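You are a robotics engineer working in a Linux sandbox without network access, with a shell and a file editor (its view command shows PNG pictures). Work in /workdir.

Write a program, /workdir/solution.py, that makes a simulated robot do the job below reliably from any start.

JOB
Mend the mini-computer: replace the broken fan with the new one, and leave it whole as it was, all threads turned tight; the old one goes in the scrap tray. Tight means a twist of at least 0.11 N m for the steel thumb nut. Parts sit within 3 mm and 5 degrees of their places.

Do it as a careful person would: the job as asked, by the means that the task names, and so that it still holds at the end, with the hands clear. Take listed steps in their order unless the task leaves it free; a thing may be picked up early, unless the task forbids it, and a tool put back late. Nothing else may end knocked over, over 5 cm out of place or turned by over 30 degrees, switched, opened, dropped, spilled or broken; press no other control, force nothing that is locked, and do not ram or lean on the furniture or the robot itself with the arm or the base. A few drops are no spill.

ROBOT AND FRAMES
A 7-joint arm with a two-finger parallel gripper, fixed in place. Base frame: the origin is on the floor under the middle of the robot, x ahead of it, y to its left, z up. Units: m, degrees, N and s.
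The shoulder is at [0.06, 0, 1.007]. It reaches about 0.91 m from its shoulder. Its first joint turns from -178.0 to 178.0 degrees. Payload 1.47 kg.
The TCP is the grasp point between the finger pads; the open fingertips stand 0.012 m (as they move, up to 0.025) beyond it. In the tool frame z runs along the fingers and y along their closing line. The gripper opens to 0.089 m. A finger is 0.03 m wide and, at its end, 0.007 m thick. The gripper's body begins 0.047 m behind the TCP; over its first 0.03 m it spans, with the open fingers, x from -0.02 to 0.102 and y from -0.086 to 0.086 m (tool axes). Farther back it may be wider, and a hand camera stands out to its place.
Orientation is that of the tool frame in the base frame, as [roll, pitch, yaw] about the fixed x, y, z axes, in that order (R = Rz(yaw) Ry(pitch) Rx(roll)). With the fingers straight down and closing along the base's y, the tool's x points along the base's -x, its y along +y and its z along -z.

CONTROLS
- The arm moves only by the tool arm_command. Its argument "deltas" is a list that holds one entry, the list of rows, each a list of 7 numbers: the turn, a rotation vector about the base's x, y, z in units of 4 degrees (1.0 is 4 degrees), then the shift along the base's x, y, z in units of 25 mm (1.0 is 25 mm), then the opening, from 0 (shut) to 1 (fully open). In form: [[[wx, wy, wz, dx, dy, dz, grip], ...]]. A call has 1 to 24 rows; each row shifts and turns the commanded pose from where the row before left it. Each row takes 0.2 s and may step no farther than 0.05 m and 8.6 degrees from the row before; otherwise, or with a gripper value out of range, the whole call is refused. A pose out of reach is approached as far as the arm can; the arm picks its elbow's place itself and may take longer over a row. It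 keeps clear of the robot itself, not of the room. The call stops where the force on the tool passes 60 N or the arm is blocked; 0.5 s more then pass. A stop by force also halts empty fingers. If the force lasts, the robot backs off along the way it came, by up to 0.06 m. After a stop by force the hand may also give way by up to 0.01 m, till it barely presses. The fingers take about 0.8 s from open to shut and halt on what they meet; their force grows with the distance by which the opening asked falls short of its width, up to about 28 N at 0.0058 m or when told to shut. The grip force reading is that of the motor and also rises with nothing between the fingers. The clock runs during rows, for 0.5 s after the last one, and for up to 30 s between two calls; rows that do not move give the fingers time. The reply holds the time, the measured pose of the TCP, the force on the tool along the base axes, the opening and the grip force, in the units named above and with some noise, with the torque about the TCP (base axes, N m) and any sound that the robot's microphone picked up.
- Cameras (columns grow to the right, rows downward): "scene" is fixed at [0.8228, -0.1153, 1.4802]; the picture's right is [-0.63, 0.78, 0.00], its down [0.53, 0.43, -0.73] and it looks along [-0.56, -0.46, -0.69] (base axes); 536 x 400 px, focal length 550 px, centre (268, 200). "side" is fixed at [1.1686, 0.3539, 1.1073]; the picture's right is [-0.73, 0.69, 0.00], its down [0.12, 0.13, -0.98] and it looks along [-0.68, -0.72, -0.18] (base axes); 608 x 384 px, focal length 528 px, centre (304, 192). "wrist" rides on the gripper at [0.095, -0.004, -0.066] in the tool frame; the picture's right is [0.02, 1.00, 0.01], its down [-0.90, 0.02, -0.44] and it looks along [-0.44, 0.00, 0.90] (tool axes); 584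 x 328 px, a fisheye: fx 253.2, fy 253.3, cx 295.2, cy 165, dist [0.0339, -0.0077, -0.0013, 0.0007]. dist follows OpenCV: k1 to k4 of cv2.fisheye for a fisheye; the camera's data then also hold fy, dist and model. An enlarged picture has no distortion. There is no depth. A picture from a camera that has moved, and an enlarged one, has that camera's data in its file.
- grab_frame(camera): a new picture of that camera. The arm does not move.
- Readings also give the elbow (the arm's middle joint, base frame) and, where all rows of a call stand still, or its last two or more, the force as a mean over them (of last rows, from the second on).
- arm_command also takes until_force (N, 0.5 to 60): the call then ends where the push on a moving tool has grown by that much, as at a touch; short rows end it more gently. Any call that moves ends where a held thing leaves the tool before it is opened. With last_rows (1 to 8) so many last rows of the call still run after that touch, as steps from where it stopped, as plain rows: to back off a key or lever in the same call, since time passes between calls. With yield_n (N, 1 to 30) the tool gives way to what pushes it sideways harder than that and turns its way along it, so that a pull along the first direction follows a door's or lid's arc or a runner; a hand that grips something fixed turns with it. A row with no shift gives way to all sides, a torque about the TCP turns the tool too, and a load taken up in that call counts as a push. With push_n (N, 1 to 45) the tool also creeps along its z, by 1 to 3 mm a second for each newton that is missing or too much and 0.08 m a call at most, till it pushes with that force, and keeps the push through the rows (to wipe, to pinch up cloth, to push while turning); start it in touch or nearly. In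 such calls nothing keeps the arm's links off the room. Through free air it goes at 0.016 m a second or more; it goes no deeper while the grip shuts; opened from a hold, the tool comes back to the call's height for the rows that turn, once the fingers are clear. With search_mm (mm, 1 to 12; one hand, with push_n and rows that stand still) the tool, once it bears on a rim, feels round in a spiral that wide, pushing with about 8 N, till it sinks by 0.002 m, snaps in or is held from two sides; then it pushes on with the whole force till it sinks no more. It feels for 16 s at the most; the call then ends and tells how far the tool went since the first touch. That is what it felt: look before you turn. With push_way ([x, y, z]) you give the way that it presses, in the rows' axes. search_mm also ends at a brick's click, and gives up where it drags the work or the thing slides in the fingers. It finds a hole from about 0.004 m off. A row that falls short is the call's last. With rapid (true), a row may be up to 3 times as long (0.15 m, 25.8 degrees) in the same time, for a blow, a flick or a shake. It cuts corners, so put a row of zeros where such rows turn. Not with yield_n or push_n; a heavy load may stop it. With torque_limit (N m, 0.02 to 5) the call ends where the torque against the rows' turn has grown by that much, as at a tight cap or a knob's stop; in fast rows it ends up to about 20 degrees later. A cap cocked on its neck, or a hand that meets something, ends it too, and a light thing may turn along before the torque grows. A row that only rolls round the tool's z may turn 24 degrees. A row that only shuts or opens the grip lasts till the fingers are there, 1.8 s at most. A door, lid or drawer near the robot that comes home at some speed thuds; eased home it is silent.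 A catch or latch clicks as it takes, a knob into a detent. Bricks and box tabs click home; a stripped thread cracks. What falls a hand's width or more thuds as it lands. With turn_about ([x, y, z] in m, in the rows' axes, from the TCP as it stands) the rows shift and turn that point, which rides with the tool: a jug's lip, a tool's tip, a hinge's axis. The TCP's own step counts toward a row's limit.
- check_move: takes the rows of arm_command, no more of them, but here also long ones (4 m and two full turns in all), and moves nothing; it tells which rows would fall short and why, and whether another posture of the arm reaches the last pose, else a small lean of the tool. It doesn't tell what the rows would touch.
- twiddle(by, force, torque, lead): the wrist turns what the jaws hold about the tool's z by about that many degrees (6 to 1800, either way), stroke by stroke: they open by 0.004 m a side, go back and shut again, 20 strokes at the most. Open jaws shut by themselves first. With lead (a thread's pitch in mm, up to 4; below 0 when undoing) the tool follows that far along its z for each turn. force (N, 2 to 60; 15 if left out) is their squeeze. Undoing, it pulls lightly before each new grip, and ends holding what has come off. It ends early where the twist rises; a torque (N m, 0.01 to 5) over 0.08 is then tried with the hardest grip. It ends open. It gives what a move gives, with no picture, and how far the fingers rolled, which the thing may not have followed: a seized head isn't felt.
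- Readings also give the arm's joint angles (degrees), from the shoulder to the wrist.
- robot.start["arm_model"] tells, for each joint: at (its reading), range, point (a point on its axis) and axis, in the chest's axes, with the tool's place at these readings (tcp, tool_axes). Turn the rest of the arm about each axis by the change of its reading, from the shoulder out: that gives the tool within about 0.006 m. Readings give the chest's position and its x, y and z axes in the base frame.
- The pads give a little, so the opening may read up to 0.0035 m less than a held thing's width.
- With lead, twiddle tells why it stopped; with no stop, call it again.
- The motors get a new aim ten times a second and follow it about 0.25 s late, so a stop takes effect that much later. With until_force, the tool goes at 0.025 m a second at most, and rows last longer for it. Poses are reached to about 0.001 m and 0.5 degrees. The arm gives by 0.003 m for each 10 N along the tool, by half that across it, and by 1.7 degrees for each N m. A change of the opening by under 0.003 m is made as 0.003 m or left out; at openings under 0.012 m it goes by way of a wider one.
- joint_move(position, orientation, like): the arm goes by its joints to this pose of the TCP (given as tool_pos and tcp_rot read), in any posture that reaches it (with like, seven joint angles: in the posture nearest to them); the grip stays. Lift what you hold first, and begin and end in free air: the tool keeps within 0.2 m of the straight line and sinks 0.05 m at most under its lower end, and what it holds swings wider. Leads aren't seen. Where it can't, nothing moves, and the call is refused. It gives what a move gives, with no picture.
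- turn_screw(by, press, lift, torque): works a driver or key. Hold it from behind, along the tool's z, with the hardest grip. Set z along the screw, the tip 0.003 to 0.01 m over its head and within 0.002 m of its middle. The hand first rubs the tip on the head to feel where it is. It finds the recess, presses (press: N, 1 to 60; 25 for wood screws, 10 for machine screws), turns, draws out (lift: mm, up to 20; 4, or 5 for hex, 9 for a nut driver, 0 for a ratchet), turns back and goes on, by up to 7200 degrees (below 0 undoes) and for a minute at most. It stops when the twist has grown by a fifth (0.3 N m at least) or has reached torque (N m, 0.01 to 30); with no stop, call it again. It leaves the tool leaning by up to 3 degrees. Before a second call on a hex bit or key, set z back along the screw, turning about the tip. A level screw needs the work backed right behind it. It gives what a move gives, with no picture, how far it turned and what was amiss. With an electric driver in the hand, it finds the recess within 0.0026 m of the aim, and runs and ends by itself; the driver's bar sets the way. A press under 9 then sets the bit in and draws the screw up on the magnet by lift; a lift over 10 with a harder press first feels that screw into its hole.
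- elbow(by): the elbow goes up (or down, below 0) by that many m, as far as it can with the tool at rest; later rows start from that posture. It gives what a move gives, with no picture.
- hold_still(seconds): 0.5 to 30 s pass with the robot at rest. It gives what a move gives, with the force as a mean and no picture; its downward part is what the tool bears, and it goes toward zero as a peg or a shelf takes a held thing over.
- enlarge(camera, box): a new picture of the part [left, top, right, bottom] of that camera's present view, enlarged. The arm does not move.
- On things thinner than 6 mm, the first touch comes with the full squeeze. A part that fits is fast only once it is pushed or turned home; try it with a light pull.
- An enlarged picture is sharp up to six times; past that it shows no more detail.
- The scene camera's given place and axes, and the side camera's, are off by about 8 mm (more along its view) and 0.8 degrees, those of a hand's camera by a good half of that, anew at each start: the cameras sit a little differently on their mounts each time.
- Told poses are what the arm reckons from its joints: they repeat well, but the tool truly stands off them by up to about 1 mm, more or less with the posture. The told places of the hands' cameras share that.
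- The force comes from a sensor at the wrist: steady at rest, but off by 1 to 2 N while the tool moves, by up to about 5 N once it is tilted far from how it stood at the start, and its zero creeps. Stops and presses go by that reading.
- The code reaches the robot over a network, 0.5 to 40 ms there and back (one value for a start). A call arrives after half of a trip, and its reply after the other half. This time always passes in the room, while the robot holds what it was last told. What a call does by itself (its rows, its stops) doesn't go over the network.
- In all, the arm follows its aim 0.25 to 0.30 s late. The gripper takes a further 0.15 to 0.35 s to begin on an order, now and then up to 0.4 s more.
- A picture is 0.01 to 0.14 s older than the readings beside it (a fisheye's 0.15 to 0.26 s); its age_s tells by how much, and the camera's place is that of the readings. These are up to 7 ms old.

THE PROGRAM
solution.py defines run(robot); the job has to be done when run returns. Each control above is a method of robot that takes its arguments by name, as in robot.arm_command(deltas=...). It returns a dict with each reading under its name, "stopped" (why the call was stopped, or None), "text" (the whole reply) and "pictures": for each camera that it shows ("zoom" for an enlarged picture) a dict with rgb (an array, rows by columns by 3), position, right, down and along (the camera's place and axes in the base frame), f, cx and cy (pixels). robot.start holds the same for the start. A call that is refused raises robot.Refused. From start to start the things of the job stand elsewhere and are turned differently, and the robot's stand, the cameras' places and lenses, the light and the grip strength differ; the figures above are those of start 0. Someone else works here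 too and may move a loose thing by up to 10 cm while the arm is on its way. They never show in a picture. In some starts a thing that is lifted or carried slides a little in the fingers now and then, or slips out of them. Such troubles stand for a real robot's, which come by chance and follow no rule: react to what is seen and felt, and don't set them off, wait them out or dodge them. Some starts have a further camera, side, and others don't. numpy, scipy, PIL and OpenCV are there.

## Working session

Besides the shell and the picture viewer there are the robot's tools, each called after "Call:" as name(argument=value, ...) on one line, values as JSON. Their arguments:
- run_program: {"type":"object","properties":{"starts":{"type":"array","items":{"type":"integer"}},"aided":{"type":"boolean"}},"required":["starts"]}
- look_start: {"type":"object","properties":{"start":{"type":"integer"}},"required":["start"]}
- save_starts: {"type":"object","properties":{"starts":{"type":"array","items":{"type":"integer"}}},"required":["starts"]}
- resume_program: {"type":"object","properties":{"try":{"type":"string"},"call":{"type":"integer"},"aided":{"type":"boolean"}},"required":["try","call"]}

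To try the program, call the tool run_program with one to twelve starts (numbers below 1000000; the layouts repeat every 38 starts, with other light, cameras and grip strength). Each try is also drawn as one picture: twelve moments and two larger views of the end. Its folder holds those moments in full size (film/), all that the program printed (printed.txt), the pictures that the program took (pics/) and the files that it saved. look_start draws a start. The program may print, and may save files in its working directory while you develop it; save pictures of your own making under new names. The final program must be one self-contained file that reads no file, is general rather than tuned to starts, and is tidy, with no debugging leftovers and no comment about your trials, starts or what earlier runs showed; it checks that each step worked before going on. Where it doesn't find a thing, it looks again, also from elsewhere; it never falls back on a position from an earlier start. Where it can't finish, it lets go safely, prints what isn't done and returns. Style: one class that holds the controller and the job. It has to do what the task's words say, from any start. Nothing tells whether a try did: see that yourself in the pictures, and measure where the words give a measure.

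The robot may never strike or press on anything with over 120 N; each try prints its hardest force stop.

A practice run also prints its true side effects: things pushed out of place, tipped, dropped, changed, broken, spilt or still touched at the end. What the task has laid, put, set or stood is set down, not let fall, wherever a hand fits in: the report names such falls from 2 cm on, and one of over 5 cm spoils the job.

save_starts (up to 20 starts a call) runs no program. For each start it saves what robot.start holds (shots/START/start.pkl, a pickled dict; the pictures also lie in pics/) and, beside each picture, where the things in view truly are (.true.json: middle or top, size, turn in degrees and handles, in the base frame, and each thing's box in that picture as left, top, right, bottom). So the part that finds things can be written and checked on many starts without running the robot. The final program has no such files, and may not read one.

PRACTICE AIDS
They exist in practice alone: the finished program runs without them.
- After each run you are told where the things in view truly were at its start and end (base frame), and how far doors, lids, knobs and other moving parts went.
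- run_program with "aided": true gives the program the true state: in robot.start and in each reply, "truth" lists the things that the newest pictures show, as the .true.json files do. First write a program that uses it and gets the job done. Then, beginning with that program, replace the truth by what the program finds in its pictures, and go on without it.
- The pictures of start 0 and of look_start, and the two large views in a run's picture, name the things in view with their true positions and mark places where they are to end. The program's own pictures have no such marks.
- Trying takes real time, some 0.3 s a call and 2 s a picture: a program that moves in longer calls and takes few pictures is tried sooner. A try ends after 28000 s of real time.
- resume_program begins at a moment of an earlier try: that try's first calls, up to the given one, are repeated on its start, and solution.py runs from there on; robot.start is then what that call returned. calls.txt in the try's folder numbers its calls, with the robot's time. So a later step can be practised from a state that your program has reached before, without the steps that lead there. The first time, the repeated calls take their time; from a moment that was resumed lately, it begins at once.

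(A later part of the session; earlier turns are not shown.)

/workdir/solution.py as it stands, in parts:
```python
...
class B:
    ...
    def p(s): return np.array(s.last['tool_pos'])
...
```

View /workdir/v/a.jpg

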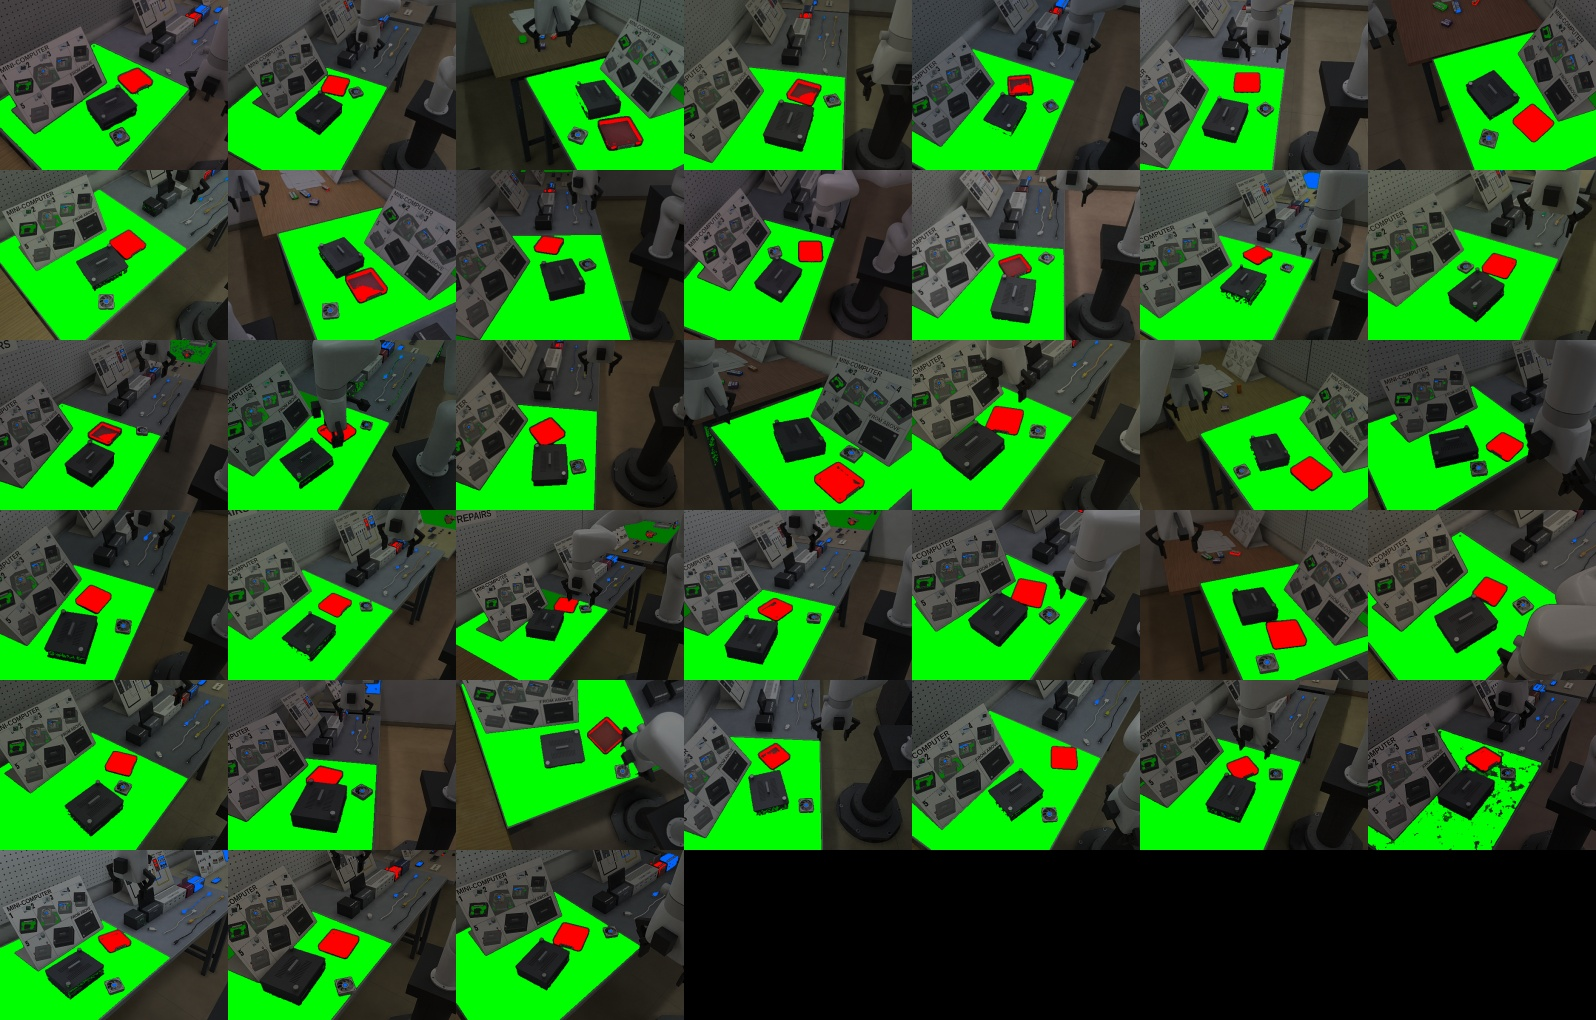

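```bash
cd /workdir; df -h . | tail -1; mkdir -p src; cat > src/geom.py <<'E'
"""Replaces the fan of a mini-computer: nuts, cover, clamp and fan come off and go back on."""
import re
from types import SimpleNamespace

import cv2
import numpy as np
from scipy import ndimage
from scipy.spatial.transform import Rotation

FULL_OPENING = 0.089
REACH = 0.700           # from the shoulder, in plan, with the fingers straight down
UP = np.array([0.0, 0.0, 1.0])


# ---------------------------------------------------------------- poses (4 x 4 matrices)

def pose(position=(0, 0, 0), yaw=0.0):
    T = np.eye(4)
    T[:3, :3] = Rotation.from_euler("z", yaw, degrees=True).as_matrix()
    T[:3, 3] = position
    return T


def twist(vector):
    """The pose for a shift (m) and a rotation vector (rad)."""
    T = np.eye(4)
    T[:3, :3] = cv2.Rodrigues(np.array(vector[3:6], float))[0]
    T[:3, 3] = vector[:3]
    return T


def turned(axis, degrees):
    return twist([0, 0, 0, *(np.radians(degrees) * np.asarray(axis, float))])


def hand_pose(position, yaw):
    """Fingers straight down, the camera's side towards yaw."""
    return pose(position, yaw) @ np.diag([1.0, -1.0, -1.0, 1.0])


def shifted(T, shift):
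    T = T.copy()
    T[:3, 3] += shift
    return T


def at_height(T, z):
    return shifted(T, UP * (z - T[2, 3]))


def apply(T, points):
    return np.asarray(points, float) @ T[:3, :3].T + T[:3, 3]


def inverse(T):
    return np.linalg.inv(T)


def yaw_of(T):
    return np.degrees(np.arctan2(T[1, 0], T[0, 0]))


def tilt_of(T):
    return np.degrees(np.arccos(np.clip(T[2, 2], -1, 1)))


def wrap(angle, period=360.0):
    return (angle + period / 2) % period - period / 2


def heading(yaw):
    return np.array([np.cos(np.radians(yaw)), np.sin(np.radians(yaw)), 0.0])


def box_corners(half_x, half_y, heights):
    return np.array([[i * half_x, j * half_y, z] for z in heights
                     for i, j in ((1, 1), (-1, 1), (-1, -1), (1, -1))])


def tip_length(opening):
    """How far the fingertips stand beyond the TCP: they swing on 55 mm links."""
    across = 0.0355 - (FULL_OPENING - opening) / 2
    return np.sqrt(0.055 ** 2 - across ** 2) - 0.030


# ---------------------------------------------------------------- cameras

def make_view(picture, tool=None, opening=None, mount=None):
    """A picture with its camera; mount corrects the told pose, in the camera's own axes."""
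    told = pose(picture["position"])
    axes = np.array([picture["right"], picture["down"], picture["along"]], float).T
    told[:3, :3] = Rotation.from_matrix(axes).as_matrix()
    return SimpleNamespace(
        rgb=np.ascontiguousarray(picture["rgb"], np.uint8), told=told, tool=tool, opening=opening,
        T=told if mount is None else told @ mount, smooth={},
        f=np.array([picture["f"], picture.get("fy", picture["f"])], float),
        centre=np.array([picture["cx"], picture["cy"]], float) - 0.5,
        dist=picture["dist"] if picture.get("model") == "fisheye" else None)


def project(view, points, T=None):
    T = view.T if T is None else T
    q = (np.asarray(points, float) - T[:3, 3]) @ T[:3, :3]
    if view.dist is None:
        return q[..., :2] / np.maximum(q[..., 2:], 1e-4) * view.f + view.centre
    radius = np.maximum(np.linalg.norm(q[..., :2], axis=-1, keepdims=True), 1e-9)
    angle = np.arctan2(radius, q[..., 2:])
    bent = angle * np.polyval([*view.dist[::-1], 1.0], angle ** 2)
    return q[..., :2] / radius * bent * view.f + view.centre


def on_plane(view, pixel, z):
    """Where the ray through a pixel of an undistorted picture meets the height z."""
    ray = view.T[:3, :3] @ np.append((np.asarray(pixel) - view.centre) / view.f, 1.0)
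    return view.T[:3, 3] + ray * (z - view.T[2, 3]) / ray[2]
E
cat > src/scene0.py <<'E'


# ---------------------------------------------------------------- colours

def chroma(rgb):
    """Two colour coordinates that light and shade leave alone: green over red, blue over green."""
    log = np.log(rgb.astype(np.float32) + 8.0)
    return np.stack([log[..., 1] - log[..., 0], log[..., 2] - log[..., 1]], axis=-1)


def largest(mask):
    count, labels, stats, _ = cv2.connectedComponentsWithStats(mask.astype(np.uint8))
    return labels == 1 + np.argmax(stats[1:, 4]) if count > 1 else mask > 0


def mat_colour(rgb):
    """The colour of the green work mat: that of the largest green patch."""
    rgb = cv2.GaussianBlur(rgb, (0, 0), 1.5)
    c = chroma(rgb)
    green = (c[..., 0] > 0.14) & (c[..., 1] < 0.12) & (c[..., 0] - c[..., 1] > 0.2)
    patch = largest(ndimage.binary_opening(green, iterations=3))
    return np.median(rgb[patch], axis=0) if patch.sum() > 500 else None


def mat_mask(rgb, colour):
    own = chroma(colour)
    return np.linalg.norm(chroma(rgb) - own, axis=-1) < 0.45 * np.linalg.norm(own)


def dark_spot(view):
    """The pixel in the middle of the biggest dark thing on the mat."""
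    colour = mat_colour(view.rgb)
    if colour is None:
        return None
    rgb = cv2.GaussianBlur(view.rgb, (0, 0), 1.0)
    mat = mat_mask(rgb, colour)
    outline = cv2.findNonZero(largest(ndimage.binary_opening(mat, iterations=2)).astype(np.uint8))
    inside = cv2.fillConvexPoly(np.zeros(mat.shape, np.uint8), cv2.convexHull(outline), 1) > 0
    dark = inside & ~mat & (rgb.max(axis=2) < 0.95 * colour.max())
    dark = ndimage.binary_fill_holes(ndimage.binary_opening(dark, iterations=2))
    depth = ndimage.distance_transform_edt(dark)
    return np.unravel_index(np.argmax(depth), depth.shape)[::-1] if depth.max() > 10 else None
E
cat src/geom.py src/scene0.py > /tmp/a.py; cat >> /tmp/a.py <<'E'
import pickle,json
for i in range(38):
    s=pickle.load(open(f'shots/{i}/start.pkl','rb')); v=make_view(s['pictures']['scene'])
    T={x['name']:x for x in json.load(open(f'shots/{i}/pics/000_scene.true.json'))['things']}
    px=dark_spot(v); c=np.array(T['vented cover']['centre'])
    print(i,(on_plane(v,px,c[2]-0.035)-c).round(3)[:2],(on_plane(v,px,s['tool_pos'][2]-0.27)-c).round(2)[:2],end='; ')
E
python3 /tmp/a.py
cat src/geom.py src/scene0.py > solution.py; cat >> solution.py <<'E'
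import pickle
class C:
    def __init__(s,robot):
        s.robot=robot; s.now=robot.start; s.meta=[]; s.w=FULL_OPENING; s.sh=np.array([0.06,0,1.007])
    @property
    def tool(s):
        T=pose(s.now['tool_pos']); T[:3,:3]=Rotation.from_euler('xyz',s.now['tcp_rot'],degrees=True).as_matrix(); return T
    def az(s,p): return np.degrees(np.arctan2(p[1]-s.sh[1],p[0]-s.sh[0]))
    def jm(s,T):
        a=s.az(T[:3,3])
        s.now=s.robot.joint_move(position=T[:3,3].tolist(),orientation=Rotation.from_matrix(T[:3,:3]).as_euler('xyz',degrees=True).tolist(),like=[float(a),25,0,90,0,65,float(wrap(a-yaw_of(T)))]); s.aim=T
        print('jm',s.now['t'],s.now['joint angles'],s.now['stopped'])
        s.move(T)
    def move(s,T,step=0.04,hold=2,**kw):
        d=T[:3,3]-s.aim[:3,3]; w=Rotation.from_matrix(T[:3,:3]@s.aim[:3,:3].T).as_rotvec(degrees=True)
        n=int(max(1,np.ceil(np.linalg.norm(d)/step),np.ceil(np.linalg.norm(w)/8)))
        rows=[[*map(float,w/n/4),*map(float,d/n/0.025),s.w/FULL_OPENING]]*n+[[0]*6+[s.w/FULL_OPENING]]*hold
        for i in range(0,len(rows),24):
            s.now=s.robot.arm_command(deltas=[rows[i:i+24]],**kw)
            if s.now['stopped']: break
        s.aim=T
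        if s.now['stopped'] or 'out of reach' in s.now['text']:
            print(s.now['text'].split('\n')[-2:]); s.aim=s.tool
    def clamp(s,T,r=0.66):
        d=T[:3,3]-s.sh; d[2]=0; n=np.linalg.norm(d)
        return shifted(T,-d/n*max(0,n-r))
    def pic(s,tag,pts=None,cam='wrist'):
        if pts is None: rep=s.robot.grab_frame(camera=cam); pc=rep['pictures'][cam]
        else:
            px=project(s.wide,pts,s.tool@s.mount); lo=np.clip(px.min(0)-6,0,[583,327]); hi=np.clip(px.max(0)+6,0,[584,328])
            rep=s.robot.enlarge(camera=cam,box=[int(x) for x in (*lo,*hi)]); pc=rep['pictures']['zoom']
        s.meta.append(dict(tag=tag,tool=s.tool,w=s.now['grip_width'],truth=rep.get('truth'),q=s.now['joint angles'])); pickle.dump(s.meta,open('meta.pkl','wb'))
        return rep
    def eye(s,p,yaw,h,tilt=0):
        T=hand_pose(p+UP*(h-0.066)+heading(yaw)*(0.38*h-0.095),yaw)
        return s.clamp(pose(p)@turned(heading(s.az(p)),tilt)@pose(-p)@T)
def run(robot):
    c=C(robot); c.wide=make_view(robot.start['pictures']['wrist']); c.mount=inverse(c.tool)@c.wide.told
    v=make_view(robot.start['pictures']['scene']); z=c.tool[2,3]
    g=on_plane(v,dark_spot(v),z-0.27); a=c.az(g); r=min(0.54,np.linalg.norm((g-c.sh)[:2])-0.09)
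    T={}
    for k,da in enumerate((12,-18)):
        P=c.sh+heading(a+da)*r; P[2]=z+0.03
        (c.move if k else c.jm)(hand_pose(P,a+da))
        for t in c.pic('over')['truth']: T[t['name']]=t
    for t in robot.start['truth']: T.setdefault(t['name'],t)
    cv=T['vented cover']; sz=cv['size'][2]/0.024; p=np.array([*cv['centre'][:2],cv['foot_top_z'][0]+0.003]); a=c.az(p)
    K=pose(p,cv['yaw']-180); pts=apply(K,box_corners(cv['size'][0]/2+0.008,cv['size'][1]/2+0.008,[-0.06,0.02]))
    for yaw,h,tilt in((-75,0.19,0),(0,0.23,-20),(0,0.23,20),(75,0.19,0),(120,0.15,0)):
        c.move(c.eye(p,a+yaw,h,tilt)); c.pic('cal',pts)
    q=apply(K,[0,cv['size'][1]*0.42,0]); y=yaw_of(K); c.w=0
    c.move(hand_pose(q+UP*0.05,y),hold=6); c.pic('shut',apply(c.tool,box_corners(0.02,0.03,[-0.01,0.03])))
    c.move(hand_pose(q+UP*0.031,y))
    c.move(hand_pose(q+UP*0.019,y),step=0.0006,hold=0,until_force=3); print('touch',c.now['tool_pos'],c.now['contact_force'],p); c.meta[-1]['touch']=c.now['tool_pos']
    c.move(hand_pose(q+UP*0.09,y)); c.w=FULL_OPENING
    f=T['new fan']; fp=np.array(f['centre']); 
    c.move(c.eye(fp,c.az(fp)+30,0.2),hold=4); c.pic('fan',fp+box_corners(0.06,0.06,[0]))
E
```

```text
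/dev/vda        252G  1.6G   80G   2% /
0 [-0.021  0.02 ] [-0.06 -0.01]; 1 [-0.011  0.002] [-0.    0.01]; 2 [ 0.009 -0.024] [-0.01 -0.01]; 3 [0.015 0.005] [0.04 0.01]; 4 [0.004 0.003] [0.01 0.01]; 5 [ 0.014 -0.009] [-0.01 -0.02]; 6 [-0.002  0.012] [0.02 0.  ]; 7 [ 0.014 -0.006] [ 0.01 -0.01]; 8 [-0.02   0.004] [-0.05  0.02]; 9 [-0.009 -0.016] [-0.02 -0.02]; 10 [ 0.019 -0.019] [ 0.01 -0.03]; 11 [0.02  0.004] [0.05 0.02]; 12 [ 0.003 -0.006] [-0.02 -0.02]; 13 [0.014 0.002] [0.05 0.02]; 14 [ 0.009 -0.005] [0.04 0.03]; 15 [-0.006  0.005] [-0.01 -0.03]; 16 [-0.018 -0.033] [-0.04 -0.04]; 17 [-0.007  0.004] [ 0.04 -0.04]; 18 [ 0.011 -0.015] [0.03 0.01]; 19 [-0.027  0.008] [ 0.   -0.01]; 20 [-0.016  0.009] [-0.    0.04]; 21 [0.03  0.018] [0.03 0.02]; 22 [0.03  0.018] [0.04 0.03]; 23 [ 0.008 -0.001] [-0.04 -0.03]; 24 [0.024 0.014] [0.04 0.03]; 25 [ 0.009 -0.01 ] [ 0.01 -0.01]; 26 [-0.013  0.022] [-0.04  0.04]; 27 [ 0.012 -0.016] [-0.   -0.03]; 28 [ 0.006 -0.004] [0.02 0.01]; 29 [ 0.038 -0.005] [ 0.04 -0.01]; 30 [ 0.036 -0.019] [ 0.04 -0.01]; 31 [-0.02  -0.034] [-0.04 -0.04]; 32 [0.008 0.014] [ 0.01 -0.01]; 33 [-0.004 -0.003] [-0.02 -0.02]; 34 [ 0.001 -0.002] [0.03 0.02]; 35 [0.04  0.036] [0.06 0.07]; 36 [0.012 0.004] [0.04 0.04]; 37 [-0.005 -0.005] [0.01 0.03]; 
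```

Call:
run_program(starts=[0,1,2,3,9,15,17,20,29,31,32,34], aided=true)

```text
start 0: the program ran to its end; ended at 32 s after 22 calls; force stops 0; side effects: none; picture: runs/012_start0/film.png
truly, at the start (base frame, m): new fan middle [0.436, -0.435, 0.732], turned 69.0 degrees; vented cover middle [0.358, -0.54, 0.79], turned 162.0 degrees; steel thumb nut middle [0.438, -0.51, 0.791], turned -126.0 degrees; steel thumb nut middle [0.279, -0.57, 0.79], turned 162.0 degrees; scrap top [0.145, -0.576, 0.728], turned 162.0 degrees; mini computer middle [0.358, -0.54, 0.755], turned 162.0 degrees
truly, at the end (base frame, m): new fan middle [0.436, -0.435, 0.732], turned 69.0 degrees; vented cover middle [0.358, -0.54, 0.79], turned 162.0 degrees; steel thumb nut middle [0.438, -0.51, 0.791], turned -126.0 degrees; steel thumb nut middle [0.279, -0.57, 0.79], turned 162.0 degrees; scrap top [0.145, -0.576, 0.728], turned 162.0 degrees; mini computer middle [0.358, -0.54, 0.755], turned 162.0 degrees; scrap tray middle [0.145, -0.576, 0.736], turned 162.0 degrees; leaflet middle [0.425, -0.78, 0.849], turned 176.0 degrees
jm 3.5 [-42.7, 6.8, -12.3, 103.3, 1.4, 70.2, -0.9] None
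['chest axes: [[1.0, 0.0, 0.0], [0.0, 1.0, 0.0], [0.0, 0.0, 1.0]]', "stopped in row 14: the force on the tool changed by as much as was asked; the commanded pose now lies on the row's line, as far along as the tool got"]
touch [0.3754, -0.4864, 0.8056] [-0.3, -0.2, 0.8] [ 0.358 -0.54   0.781]

start 1: the program ran to its end; ended at 32 s after 22 calls; force stops 0; side effects: none; picture: runs/012_start1/film.png
truly, at the start (base frame, m): new fan middle [0.226, -0.413, 0.755], turned -122.0 degrees; vented cover middle [0.482, -0.473, 0.822], turned 178.0 degrees; steel thumb nut middle [0.561, -0.415, 0.823], turned 178.0 degrees; steel thumb nut middle [0.402, -0.531, 0.823], turned 178.0 degrees; scrap top [0.247, -0.541, 0.751], turned -163.0 degrees; scrap tray middle [0.247, -0.541, 0.76], turned -163.0 degrees; mini computer middle [0.482, -0.473, 0.782], turned 178.0 degrees; white plug middle [0.009, -0.492, 0.753], turned -32.0 degrees; black plug middle [-0.036, -0.343, 0.753], turned -83.0 degrees
truly, at the end (base frame, m): new fan middle [0.226, -0.413, 0.755], turned -122.0 degrees; vented cover middle [0.482, -0.473, 0.822], turned 178.0 degrees; steel thumb nut middle [0.561, -0.415, 0.823], turned 178.0 degrees; steel thumb nut middle [0.402, -0.531, 0.823], turned 178.0 degrees; scrap top [0.247, -0.541, 0.751], turned -163.0 degrees; scrap tray middle [0.247, -0.541, 0.76], turned -163.0 degrees; white plug middle [0.009, -0.492, 0.753], turned -32.0 degrees; black plug middle [-0.036, -0.343, 0.753], turned -83.0 degrees; mini computer middle [0.482, -0.473, 0.782], turned 178.0 degrees; leaflet middle [0.392, -0.75, 0.884], turned -178.0 degrees
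jm 3.2 [-35.8, 12.5, 0.4, 79.0, -0.1, 88.6, 0.0] None
['chest axes: [[1.0, 0.0, 0.0], [0.0, 1.0, 0.0], [0.0, 0.0, 1.0]]', "stopped in row 14: the force on the tool changed by as much as was asked; the commanded pose now lies on the row's line, as far along as the tool got"]
touch [0.4844, -0.4073, 0.8367] [0.2, -0.1, 0.5] [ 0.482 -0.473  0.812]

start 2: the program ran to its end; ended at 32 s after 22 calls; force stops 0; side effects: none; picture: runs/012_start2/film.png
truly, at the start (base frame, m): new fan middle [0.226, -0.457, 0.691], turned 45.0 degrees; vented cover middle [0.372, -0.593, 0.753], turned 179.0 degrees; steel thumb nut middle [0.443, -0.539, 0.754], turned 179.0 degrees; steel thumb nut middle [0.302, -0.647, 0.754], turned 179.0 degrees; scrap top [0.188, -0.602, 0.687], turned -97.0 degrees; mini computer middle [0.372, -0.593, 0.716], turned 179.0 degrees; scrap tray middle [0.188, -0.602, 0.696], turned -97.0 degrees
truly, at the end (base frame, m): new fan middle [0.226, -0.457, 0.691], turned 45.0 degrees; vented cover middle [0.372, -0.593, 0.753], turned 179.0 degrees; steel thumb nut middle [0.443, -0.539, 0.754], turned 179.0 degrees; steel thumb nut middle [0.302, -0.647, 0.754], turned 179.0 degrees; scrap top [0.188, -0.602, 0.687], turned -97.0 degrees; scrap tray middle [0.188, -0.602, 0.696], turned -97.0 degrees; mini computer middle [0.372, -0.593, 0.716], turned 179.0 degrees; black plug middle [-0.12, -0.476, 0.689], turned -83.0 degrees; white plug middle [-0.135, -0.534, 0.688], turned -93.0 degrees; leaflet middle [0.433, -0.831, 0.81], turned -176.0 degrees
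jm 3.3 [-43.4, 12.3, -9.6, 90.2, 2.1, 77.7, -1.5] None
['chest axes: [[1.0, 0.0, 0.0], [0.0, 1.0, 0.0], [0.0, 0.0, 1.0]]', "stopped in row 15: the force on the tool changed by as much as was asked; the commanded pose now lies on the row's line, as far along as the tool got"]
touch [0.3737, -0.5337, 0.7686] [-0.3, 0.1, 0.6] [ 0.372 -0.593  0.744]

start 3: the program ran to its end; ended at 32 s after 22 calls; force stops 0; side effects: none; picture: runs/012_start3/film.png
truly, at the start (base frame, m): new fan middle [0.163, -0.367, 0.686], turned -69.0 degrees; vented cover middle [0.33, -0.533, 0.74], turned 169.0 degrees; steel thumb nut middle [0.413, -0.489, 0.741], turned 68.0 degrees; steel thumb nut middle [0.248, -0.577, 0.741], turned 84.0 degrees; scrap top [0.123, -0.492, 0.683], turned 161.0 degrees; mini computer middle [0.33, -0.533, 0.708], turned 169.0 degrees
truly, at the end (base frame, m): new fan middle [0.163, -0.367, 0.686], turned -69.0 degrees; vented cover middle [0.33, -0.533, 0.74], turned 169.0 degrees; steel thumb nut middle [0.413, -0.489, 0.741], turned 68.0 degrees; steel thumb nut middle [0.248, -0.577, 0.741], turned 84.0 degrees; scrap top [0.123, -0.492, 0.683], turned 161.0 degrees; scrap tray middle [0.123, -0.492, 0.692], turned 161.0 degrees; white plug middle [-0.056, -0.396, 0.684], turned -70.0 degrees; mini computer middle [0.33, -0.533, 0.708], turned 169.0 degrees
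jm 3.7 [-32.5, 8.1, -16.1, 95.9, 2.2, 76.2, -1.4] None
['chest axes: [[1.0, 0.0, 0.0], [0.0, 1.0, 0.0], [0.0, 0.0, 1.0]]', "stopped in row 16: the force on the tool changed by as much as was asked; the commanded pose now lies on the row's line, as far along as the tool got"]
touch [0.3424, -0.4719, 0.7559] [0.1, -0.3, 0.5] [ 0.33  -0.533  0.732]

start 9: the program ran to its end; ended at 32 s after 22 calls; force stops 0; side effects: none; picture: runs/012_start9/film.png
truly, at the start (base frame, m): new fan middle [0.446, -0.233, 0.783], turned -25.0 degrees; vented cover middle [0.613, -0.257, 0.842], turned -125.0 degrees; steel thumb nut middle [0.608, -0.162, 0.843], turned -125.0 degrees; steel thumb nut middle [0.618, -0.351, 0.843], turned -125.0 degrees; scrap top [0.428, -0.492, 0.78], turned -158.0 degrees; mini computer middle [0.613, -0.257, 0.807], turned -125.0 degrees; scrap tray middle [0.428, -0.492, 0.789], turned -158.0 degrees
truly, at the end (base frame, m): new fan middle [0.446, -0.233, 0.783], turned -25.0 degrees; vented cover middle [0.613, -0.257, 0.842], turned -125.0 degrees; steel thumb nut middle [0.608, -0.162, 0.843], turned -125.0 degrees; steel thumb nut middle [0.618, -0.351, 0.843], turned -125.0 degrees; scrap top [0.428, -0.492, 0.78], turned -158.0 degrees; mini computer middle [0.613, -0.257, 0.807], turned -125.0 degrees; scrap tray middle [0.428, -0.492, 0.789], turned -158.0 degrees; black plug middle [0.081, -0.442, 0.782], turned -52.0 degrees
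jm 3.6 [-15.4, 7.6, -0.2, 86.5, -0.1, 85.9, -0.1] None
['chest axes: [[1.0, 0.0, 0.0], [0.0, 1.0, 0.0], [0.0, 0.0, 1.0]]', "stopped in row 16: the force on the tool changed by as much as was asked; the commanded pose now lies on the row's line, as far along as the tool got"]
touch [0.561, -0.22, 0.8577] [0.1, 0.1, 0.8] [ 0.613 -0.257  0.834]

start 15: the program ran to its end; ended at 33 s after 22 calls; force stops 0; side effects: none; picture: runs/012_start15/film.png
truly, at the start (base frame, m): new fan middle [0.241, -0.264, 0.766], turned -124.0 degrees; vented cover middle [0.547, -0.124, 0.821], turned -155.0 degrees; steel thumb nut middle [0.585, -0.049, 0.822], turned 143.0 degrees; steel thumb nut middle [0.51, -0.199, 0.822], turned 137.0 degrees; scrap top [0.386, -0.266, 0.763], turned 25.0 degrees; mini computer middle [0.547, -0.124, 0.788], turned -155.0 degrees; scrap tray middle [0.386, -0.266, 0.771], turned 25.0 degrees; leaflet middle [0.671, -0.34, 0.887], turned -136.0 degrees
truly, at the end (base frame, m): new fan middle [0.241, -0.264, 0.766], turned -124.0 degrees; vented cover middle [0.547, -0.124, 0.821], turned -155.0 degrees; steel thumb nut middle [0.585, -0.049, 0.822], turned 143.0 degrees; steel thumb nut middle [0.51, -0.199, 0.822], turned 137.0 degrees; scrap top [0.386, -0.266, 0.763], turned 25.0 degrees; scrap tray middle [0.386, -0.266, 0.771], turned 25.0 degrees; black plug middle [0.083, -0.354, 0.765], turned -47.0 degrees; white plug middle [0.094, -0.42, 0.765], turned -102.0 degrees; mini computer middle [0.547, -0.124, 0.788], turned -155.0 degrees
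jm 3.9 [-5.1, -12.7, -0.7, 118.6, -0.3, 74.2, 0.5] None
['chest axes: [[1.0, 0.0, 0.0], [0.0, 1.0, 0.0], [0.0, 0.0, 1.0]]', "stopped in row 15: the force on the tool changed by as much as was asked; the commanded pose now lies on the row's line, as far along as the tool got"]
touch [0.524, -0.0731, 0.8372] [-0.4, 0.2, 0.8] [ 0.547 -0.124  0.813]

start 17: the program ran to its end; ended at 32 s after 22 calls; force stops 0; side effects: none; picture: runs/012_start17/film.png
truly, at the start (base frame, m): new fan middle [0.145, -0.733, 0.728], turned 6.0 degrees; vented cover middle [0.337, -0.624, 0.788], turned 156.0 degrees; steel thumb nut middle [0.439, -0.597, 0.789], turned -84.0 degrees; steel thumb nut middle [0.235, -0.651, 0.789], turned 151.0 degrees; scrap top [0.084, -0.584, 0.724], turned -94.0 degrees; mini computer middle [0.337, -0.624, 0.752], turned 156.0 degrees
truly, at the end (base frame, m): new fan middle [0.145, -0.733, 0.728], turned 6.0 degrees; vented cover middle [0.337, -0.624, 0.788], turned 156.0 degrees; steel thumb nut middle [0.439, -0.597, 0.789], turned -84.0 degrees; steel thumb nut middle [0.235, -0.651, 0.789], turned 151.0 degrees; scrap top [0.084, -0.584, 0.724], turned -94.0 degrees; scrap tray middle [0.084, -0.584, 0.733], turned -94.0 degrees; mini computer middle [0.337, -0.624, 0.752], turned 156.0 degrees; leaflet middle [0.224, -0.897, 0.859], turned 176.0 degrees; white plug middle [-0.151, -0.479, 0.726], turned -125.0 degrees; black plug middle [-0.177, -0.395, 0.727], turned -94.0 degrees
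jm 3.5 [-46.4, 12.4, -6.8, 95.8, 1.5, 71.8, -1.1] None
['chest axes: [[1.0, 0.0, 0.0], [0.0, 1.0, 0.0], [0.0, 0.0, 1.0]]', "stopped in row 15: the force on the tool changed by as much as was asked; the commanded pose now lies on the row's line, as far along as the tool got"]
touch [0.3644, -0.5606, 0.8036] [0.0, -0.1, 0.6] [ 0.337 -0.624  0.779]

start 20: the program ran to its end; ended at 33 s after 22 calls; force stops 0; side effects: none; picture: runs/012_start20/film.png
truly, at the start (base frame, m): new fan middle [0.436, -0.314, 0.725], turned -113.0 degrees; vented cover middle [0.475, -0.455, 0.782], turned 166.0 degrees; steel thumb nut middle [0.56, -0.416, 0.782], turned -91.0 degrees; steel thumb nut middle [0.391, -0.494, 0.782], turned 166.0 degrees; scrap top [0.282, -0.357, 0.722], turned 108.0 degrees
truly, at the end (base frame, m): new fan middle [0.436, -0.314, 0.725], turned -113.0 degrees; vented cover middle [0.475, -0.455, 0.782], turned 166.0 degrees; steel thumb nut middle [0.56, -0.416, 0.782], turned -91.0 degrees; steel thumb nut middle [0.391, -0.494, 0.782], turned 166.0 degrees; scrap top [0.282, -0.357, 0.722], turned 108.0 degrees; scrap tray middle [0.282, -0.357, 0.731], turned 108.0 degrees; mini computer middle [0.475, -0.455, 0.748], turned 166.0 degrees; white plug middle [0.064, -0.438, 0.724], turned -46.0 degrees; leaflet middle [0.443, -0.726, 0.844], turned -169.0 degrees; black plug middle [-0.006, -0.335, 0.724], turned -85.0 degrees
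jm 3.7 [-3.6, 4.4, -31.4, 94.5, 2.2, 82.0, -1.4] None
['chest axes: [[1.0, 0.0, 0.0], [0.0, 1.0, 0.0], [0.0, 0.0, 1.0]]', "stopped in row 18: the force on the tool changed by as much as was asked; the commanded pose now lies on the row's line, as far along as the tool got"]
touch [0.49, -0.3948, 0.7969] [0.6, -0.1, 0.0] [ 0.475 -0.455  0.774]

start 29: the program ran to its end; ended at 31 s after 22 calls; force stops 0; side effects: none; picture: runs/012_start29/film.png
truly, at the start (base frame, m): new fan middle [0.154, -0.439, 0.77], turned -34.0 degrees; vented cover middle [0.296, -0.592, 0.837], turned 179.0 degrees; steel thumb nut middle [0.381, -0.525, 0.837], turned 179.0 degrees; steel thumb nut middle [0.21, -0.66, 0.837], turned 179.0 degrees; scrap top [0.082, -0.633, 0.766], turned -13.0 degrees; scrap tray middle [0.082, -0.633, 0.775], turned -13.0 degrees; mini computer middle [0.296, -0.592, 0.797], turned 179.0 degrees; black plug middle [-0.231, -0.427, 0.768], turned -90.0 degrees; white plug middle [-0.252, -0.5, 0.768], turned -57.0 degrees
truly, at the end (base frame, m): new fan middle [0.154, -0.439, 0.77], turned -34.0 degrees; vented cover middle [0.296, -0.592, 0.837], turned 179.0 degrees; steel thumb nut middle [0.381, -0.525, 0.837], turned 179.0 degrees; steel thumb nut middle [0.21, -0.66, 0.837], turned 179.0 degrees; scrap top [0.082, -0.633, 0.766], turned -13.0 degrees; scrap tray middle [0.082, -0.633, 0.775], turned -13.0 degrees; mini computer middle [0.296, -0.592, 0.797], turned 179.0 degrees; black plug middle [-0.231, -0.427, 0.768], turned -90.0 degrees; white plug middle [-0.252, -0.5, 0.768], turned -57.0 degrees
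jm 2.5 [-52.7, 13.6, -0.8, 77.9, 0.1, 88.6, 0.0] None
['chest axes: [[1.0, 0.0, 0.0], [0.0, 1.0, 0.0], [0.0, 0.0, 1.0]]', "stopped in row 13: the force on the tool changed by as much as was asked; the commanded pose now lies on the row's line, as far along as the tool got"]
touch [0.2974, -0.5194, 0.8514] [0.0, -0.3, 0.9] [ 0.296 -0.592  0.826]

start 31: the program ran to its end; ended at 31 s after 22 calls; force stops 0; side effects: none; picture: runs/012_start31/film.png
truly, at the start (base frame, m): new fan middle [0.293, -0.521, 0.67], turned 1.0 degrees; vented cover middle [0.239, -0.682, 0.73], turned -166.0 degrees; steel thumb nut middle [0.293, -0.611, 0.731], turned -56.0 degrees; steel thumb nut middle [0.186, -0.753, 0.731], turned -14.0 degrees; scrap top [0.017, -0.67, 0.666], turned -140.0 degrees; mini computer middle [0.239, -0.682, 0.694], turned -166.0 degrees; scrap tray middle [0.017, -0.67, 0.674], turned -140.0 degrees; black plug middle [-0.207, -0.464, 0.668], turned -94.0 degrees
truly, at the end (base frame, m): new fan middle [0.293, -0.521, 0.67], turned 1.0 degrees; vented cover middle [0.24, -0.682, 0.73], turned -166.0 degrees; steel thumb nut middle [0.293, -0.611, 0.731], turned -56.0 degrees; steel thumb nut middle [0.186, -0.753, 0.731], turned -14.0 degrees; scrap top [0.017, -0.67, 0.666], turned -140.0 degrees; mini computer middle [0.239, -0.682, 0.694], turned -166.0 degrees; scrap tray middle [0.017, -0.67, 0.674], turned -140.0 degrees; leaflet middle [0.206, -0.934, 0.787], turned 161.0 degrees
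jm 2.8 [-76.2, 13.8, 9.8, 101.2, -2.4, 65.1, 1.4] None
['chest axes: [[1.0, 0.0, 0.0], [0.0, 1.0, 0.0], [0.0, 0.0, 1.0]]', "stopped in row 17: the force on the tool changed by as much as was asked; the commanded pose now lies on the row's line, as far along as the tool got"]
touch [0.2257, -0.6245, 0.7451] [-0.1, 0.0, 0.9] [ 0.239 -0.682  0.721]

start 32: the program ran to its end; ended at 31 s after 22 calls; force stops 0; side effects: none; picture: runs/012_start32/film.png
truly, at the start (base frame, m): new fan middle [0.479, -0.048, 0.833], turned -99.0 degrees; vented cover middle [0.594, -0.156, 0.9], turned -152.0 degrees; steel thumb nut middle [0.631, -0.07, 0.9], turned -152.0 degrees; steel thumb nut middle [0.556, -0.242, 0.9], turned -152.0 degrees; scrap top [0.33, -0.319, 0.829], turned -17.0 degrees
truly, at the end (base frame, m): new fan middle [0.479, -0.048, 0.833], turned -99.0 degrees; vented cover middle [0.594, -0.156, 0.9], turned -152.0 degrees; steel thumb nut middle [0.631, -0.07, 0.9], turned -152.0 degrees; steel thumb nut middle [0.556, -0.242, 0.9], turned -152.0 degrees; mini computer middle [0.594, -0.156, 0.86], turned -152.0 degrees; scrap tray middle [0.33, -0.319, 0.838], turned -17.0 degrees; leaflet middle [0.797, -0.292, 0.962], turned -141.0 degrees
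jm 3.5 [2.5, 0.5, -7.8, 90.5, -0.1, 89.1, -0.1] None
['chest axes: [[1.0, 0.0, 0.0], [0.0, 1.0, 0.0], [0.0, 0.0, 1.0]]', "stopped in row 15: the force on the tool changed by as much as was asked; the commanded pose now lies on the row's line, as far along as the tool got"]
touch [0.5657, -0.1013, 0.9142] [-0.2, -0.1, 0.5] [ 0.594 -0.156  0.89 ]

start 34: the program ran to its end; ended at 32 s after 22 calls; force stops 0; side effects: none; picture: runs/012_start34/film.png
truly, at the start (base frame, m): new fan middle [0.129, -0.344, 0.749], turned -151.0 degrees; vented cover middle [0.345, -0.422, 0.807], turned -178.0 degrees; steel thumb nut middle [0.42, -0.358, 0.807], turned -178.0 degrees; steel thumb nut middle [0.27, -0.487, 0.807], turned -178.0 degrees; scrap top [0.107, -0.496, 0.746], turned 167.0 degrees; mini computer middle [0.345, -0.422, 0.772], turned -178.0 degrees; scrap tray middle [0.107, -0.496, 0.754], turned 167.0 degrees
truly, at the end (base frame, m): new fan middle [0.129, -0.344, 0.749], turned -151.0 degrees; vented cover middle [0.345, -0.422, 0.807], turned -178.0 degrees; steel thumb nut middle [0.42, -0.358, 0.807], turned -178.0 degrees; steel thumb nut middle [0.27, -0.487, 0.807], turned -178.0 degrees; scrap top [0.107, -0.496, 0.746], turned 167.0 degrees; scrap tray middle [0.107, -0.496, 0.754], turned 167.0 degrees; white plug middle [-0.085, -0.376, 0.748], turned -97.0 degrees; mini computer middle [0.345, -0.422, 0.772], turned -178.0 degrees; black plug middle [-0.155, -0.288, 0.748], turned -86.0 degrees
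jm 3.1 [-36.4, -10.9, -2.8, 104.1, -0.6, 87.0, 0.4] None
['chest axes: [[1.0, 0.0, 0.0], [0.0, 1.0, 0.0], [0.0, 0.0, 1.0]]', "stopped in row 16: the force on the tool changed by as much as was asked; the commanded pose now lies on the row's line, as far along as the tool got"]
touch [0.3423, -0.3573, 0.8225] [0.1, 0.3, 0.7] [ 0.345 -0.422  0.798]
```

```bash
cd /workdir; ls runs
```

```text
003_start0
004_start0
005_start0
006_start0
007_start0
008_start0
009_start0
010_start38
011_start0
012_start0
012_start1
012_start15
012_start17
012_start2
012_start20
012_start29
012_start3
012_start31
012_start32
012_start34
012_start9
```

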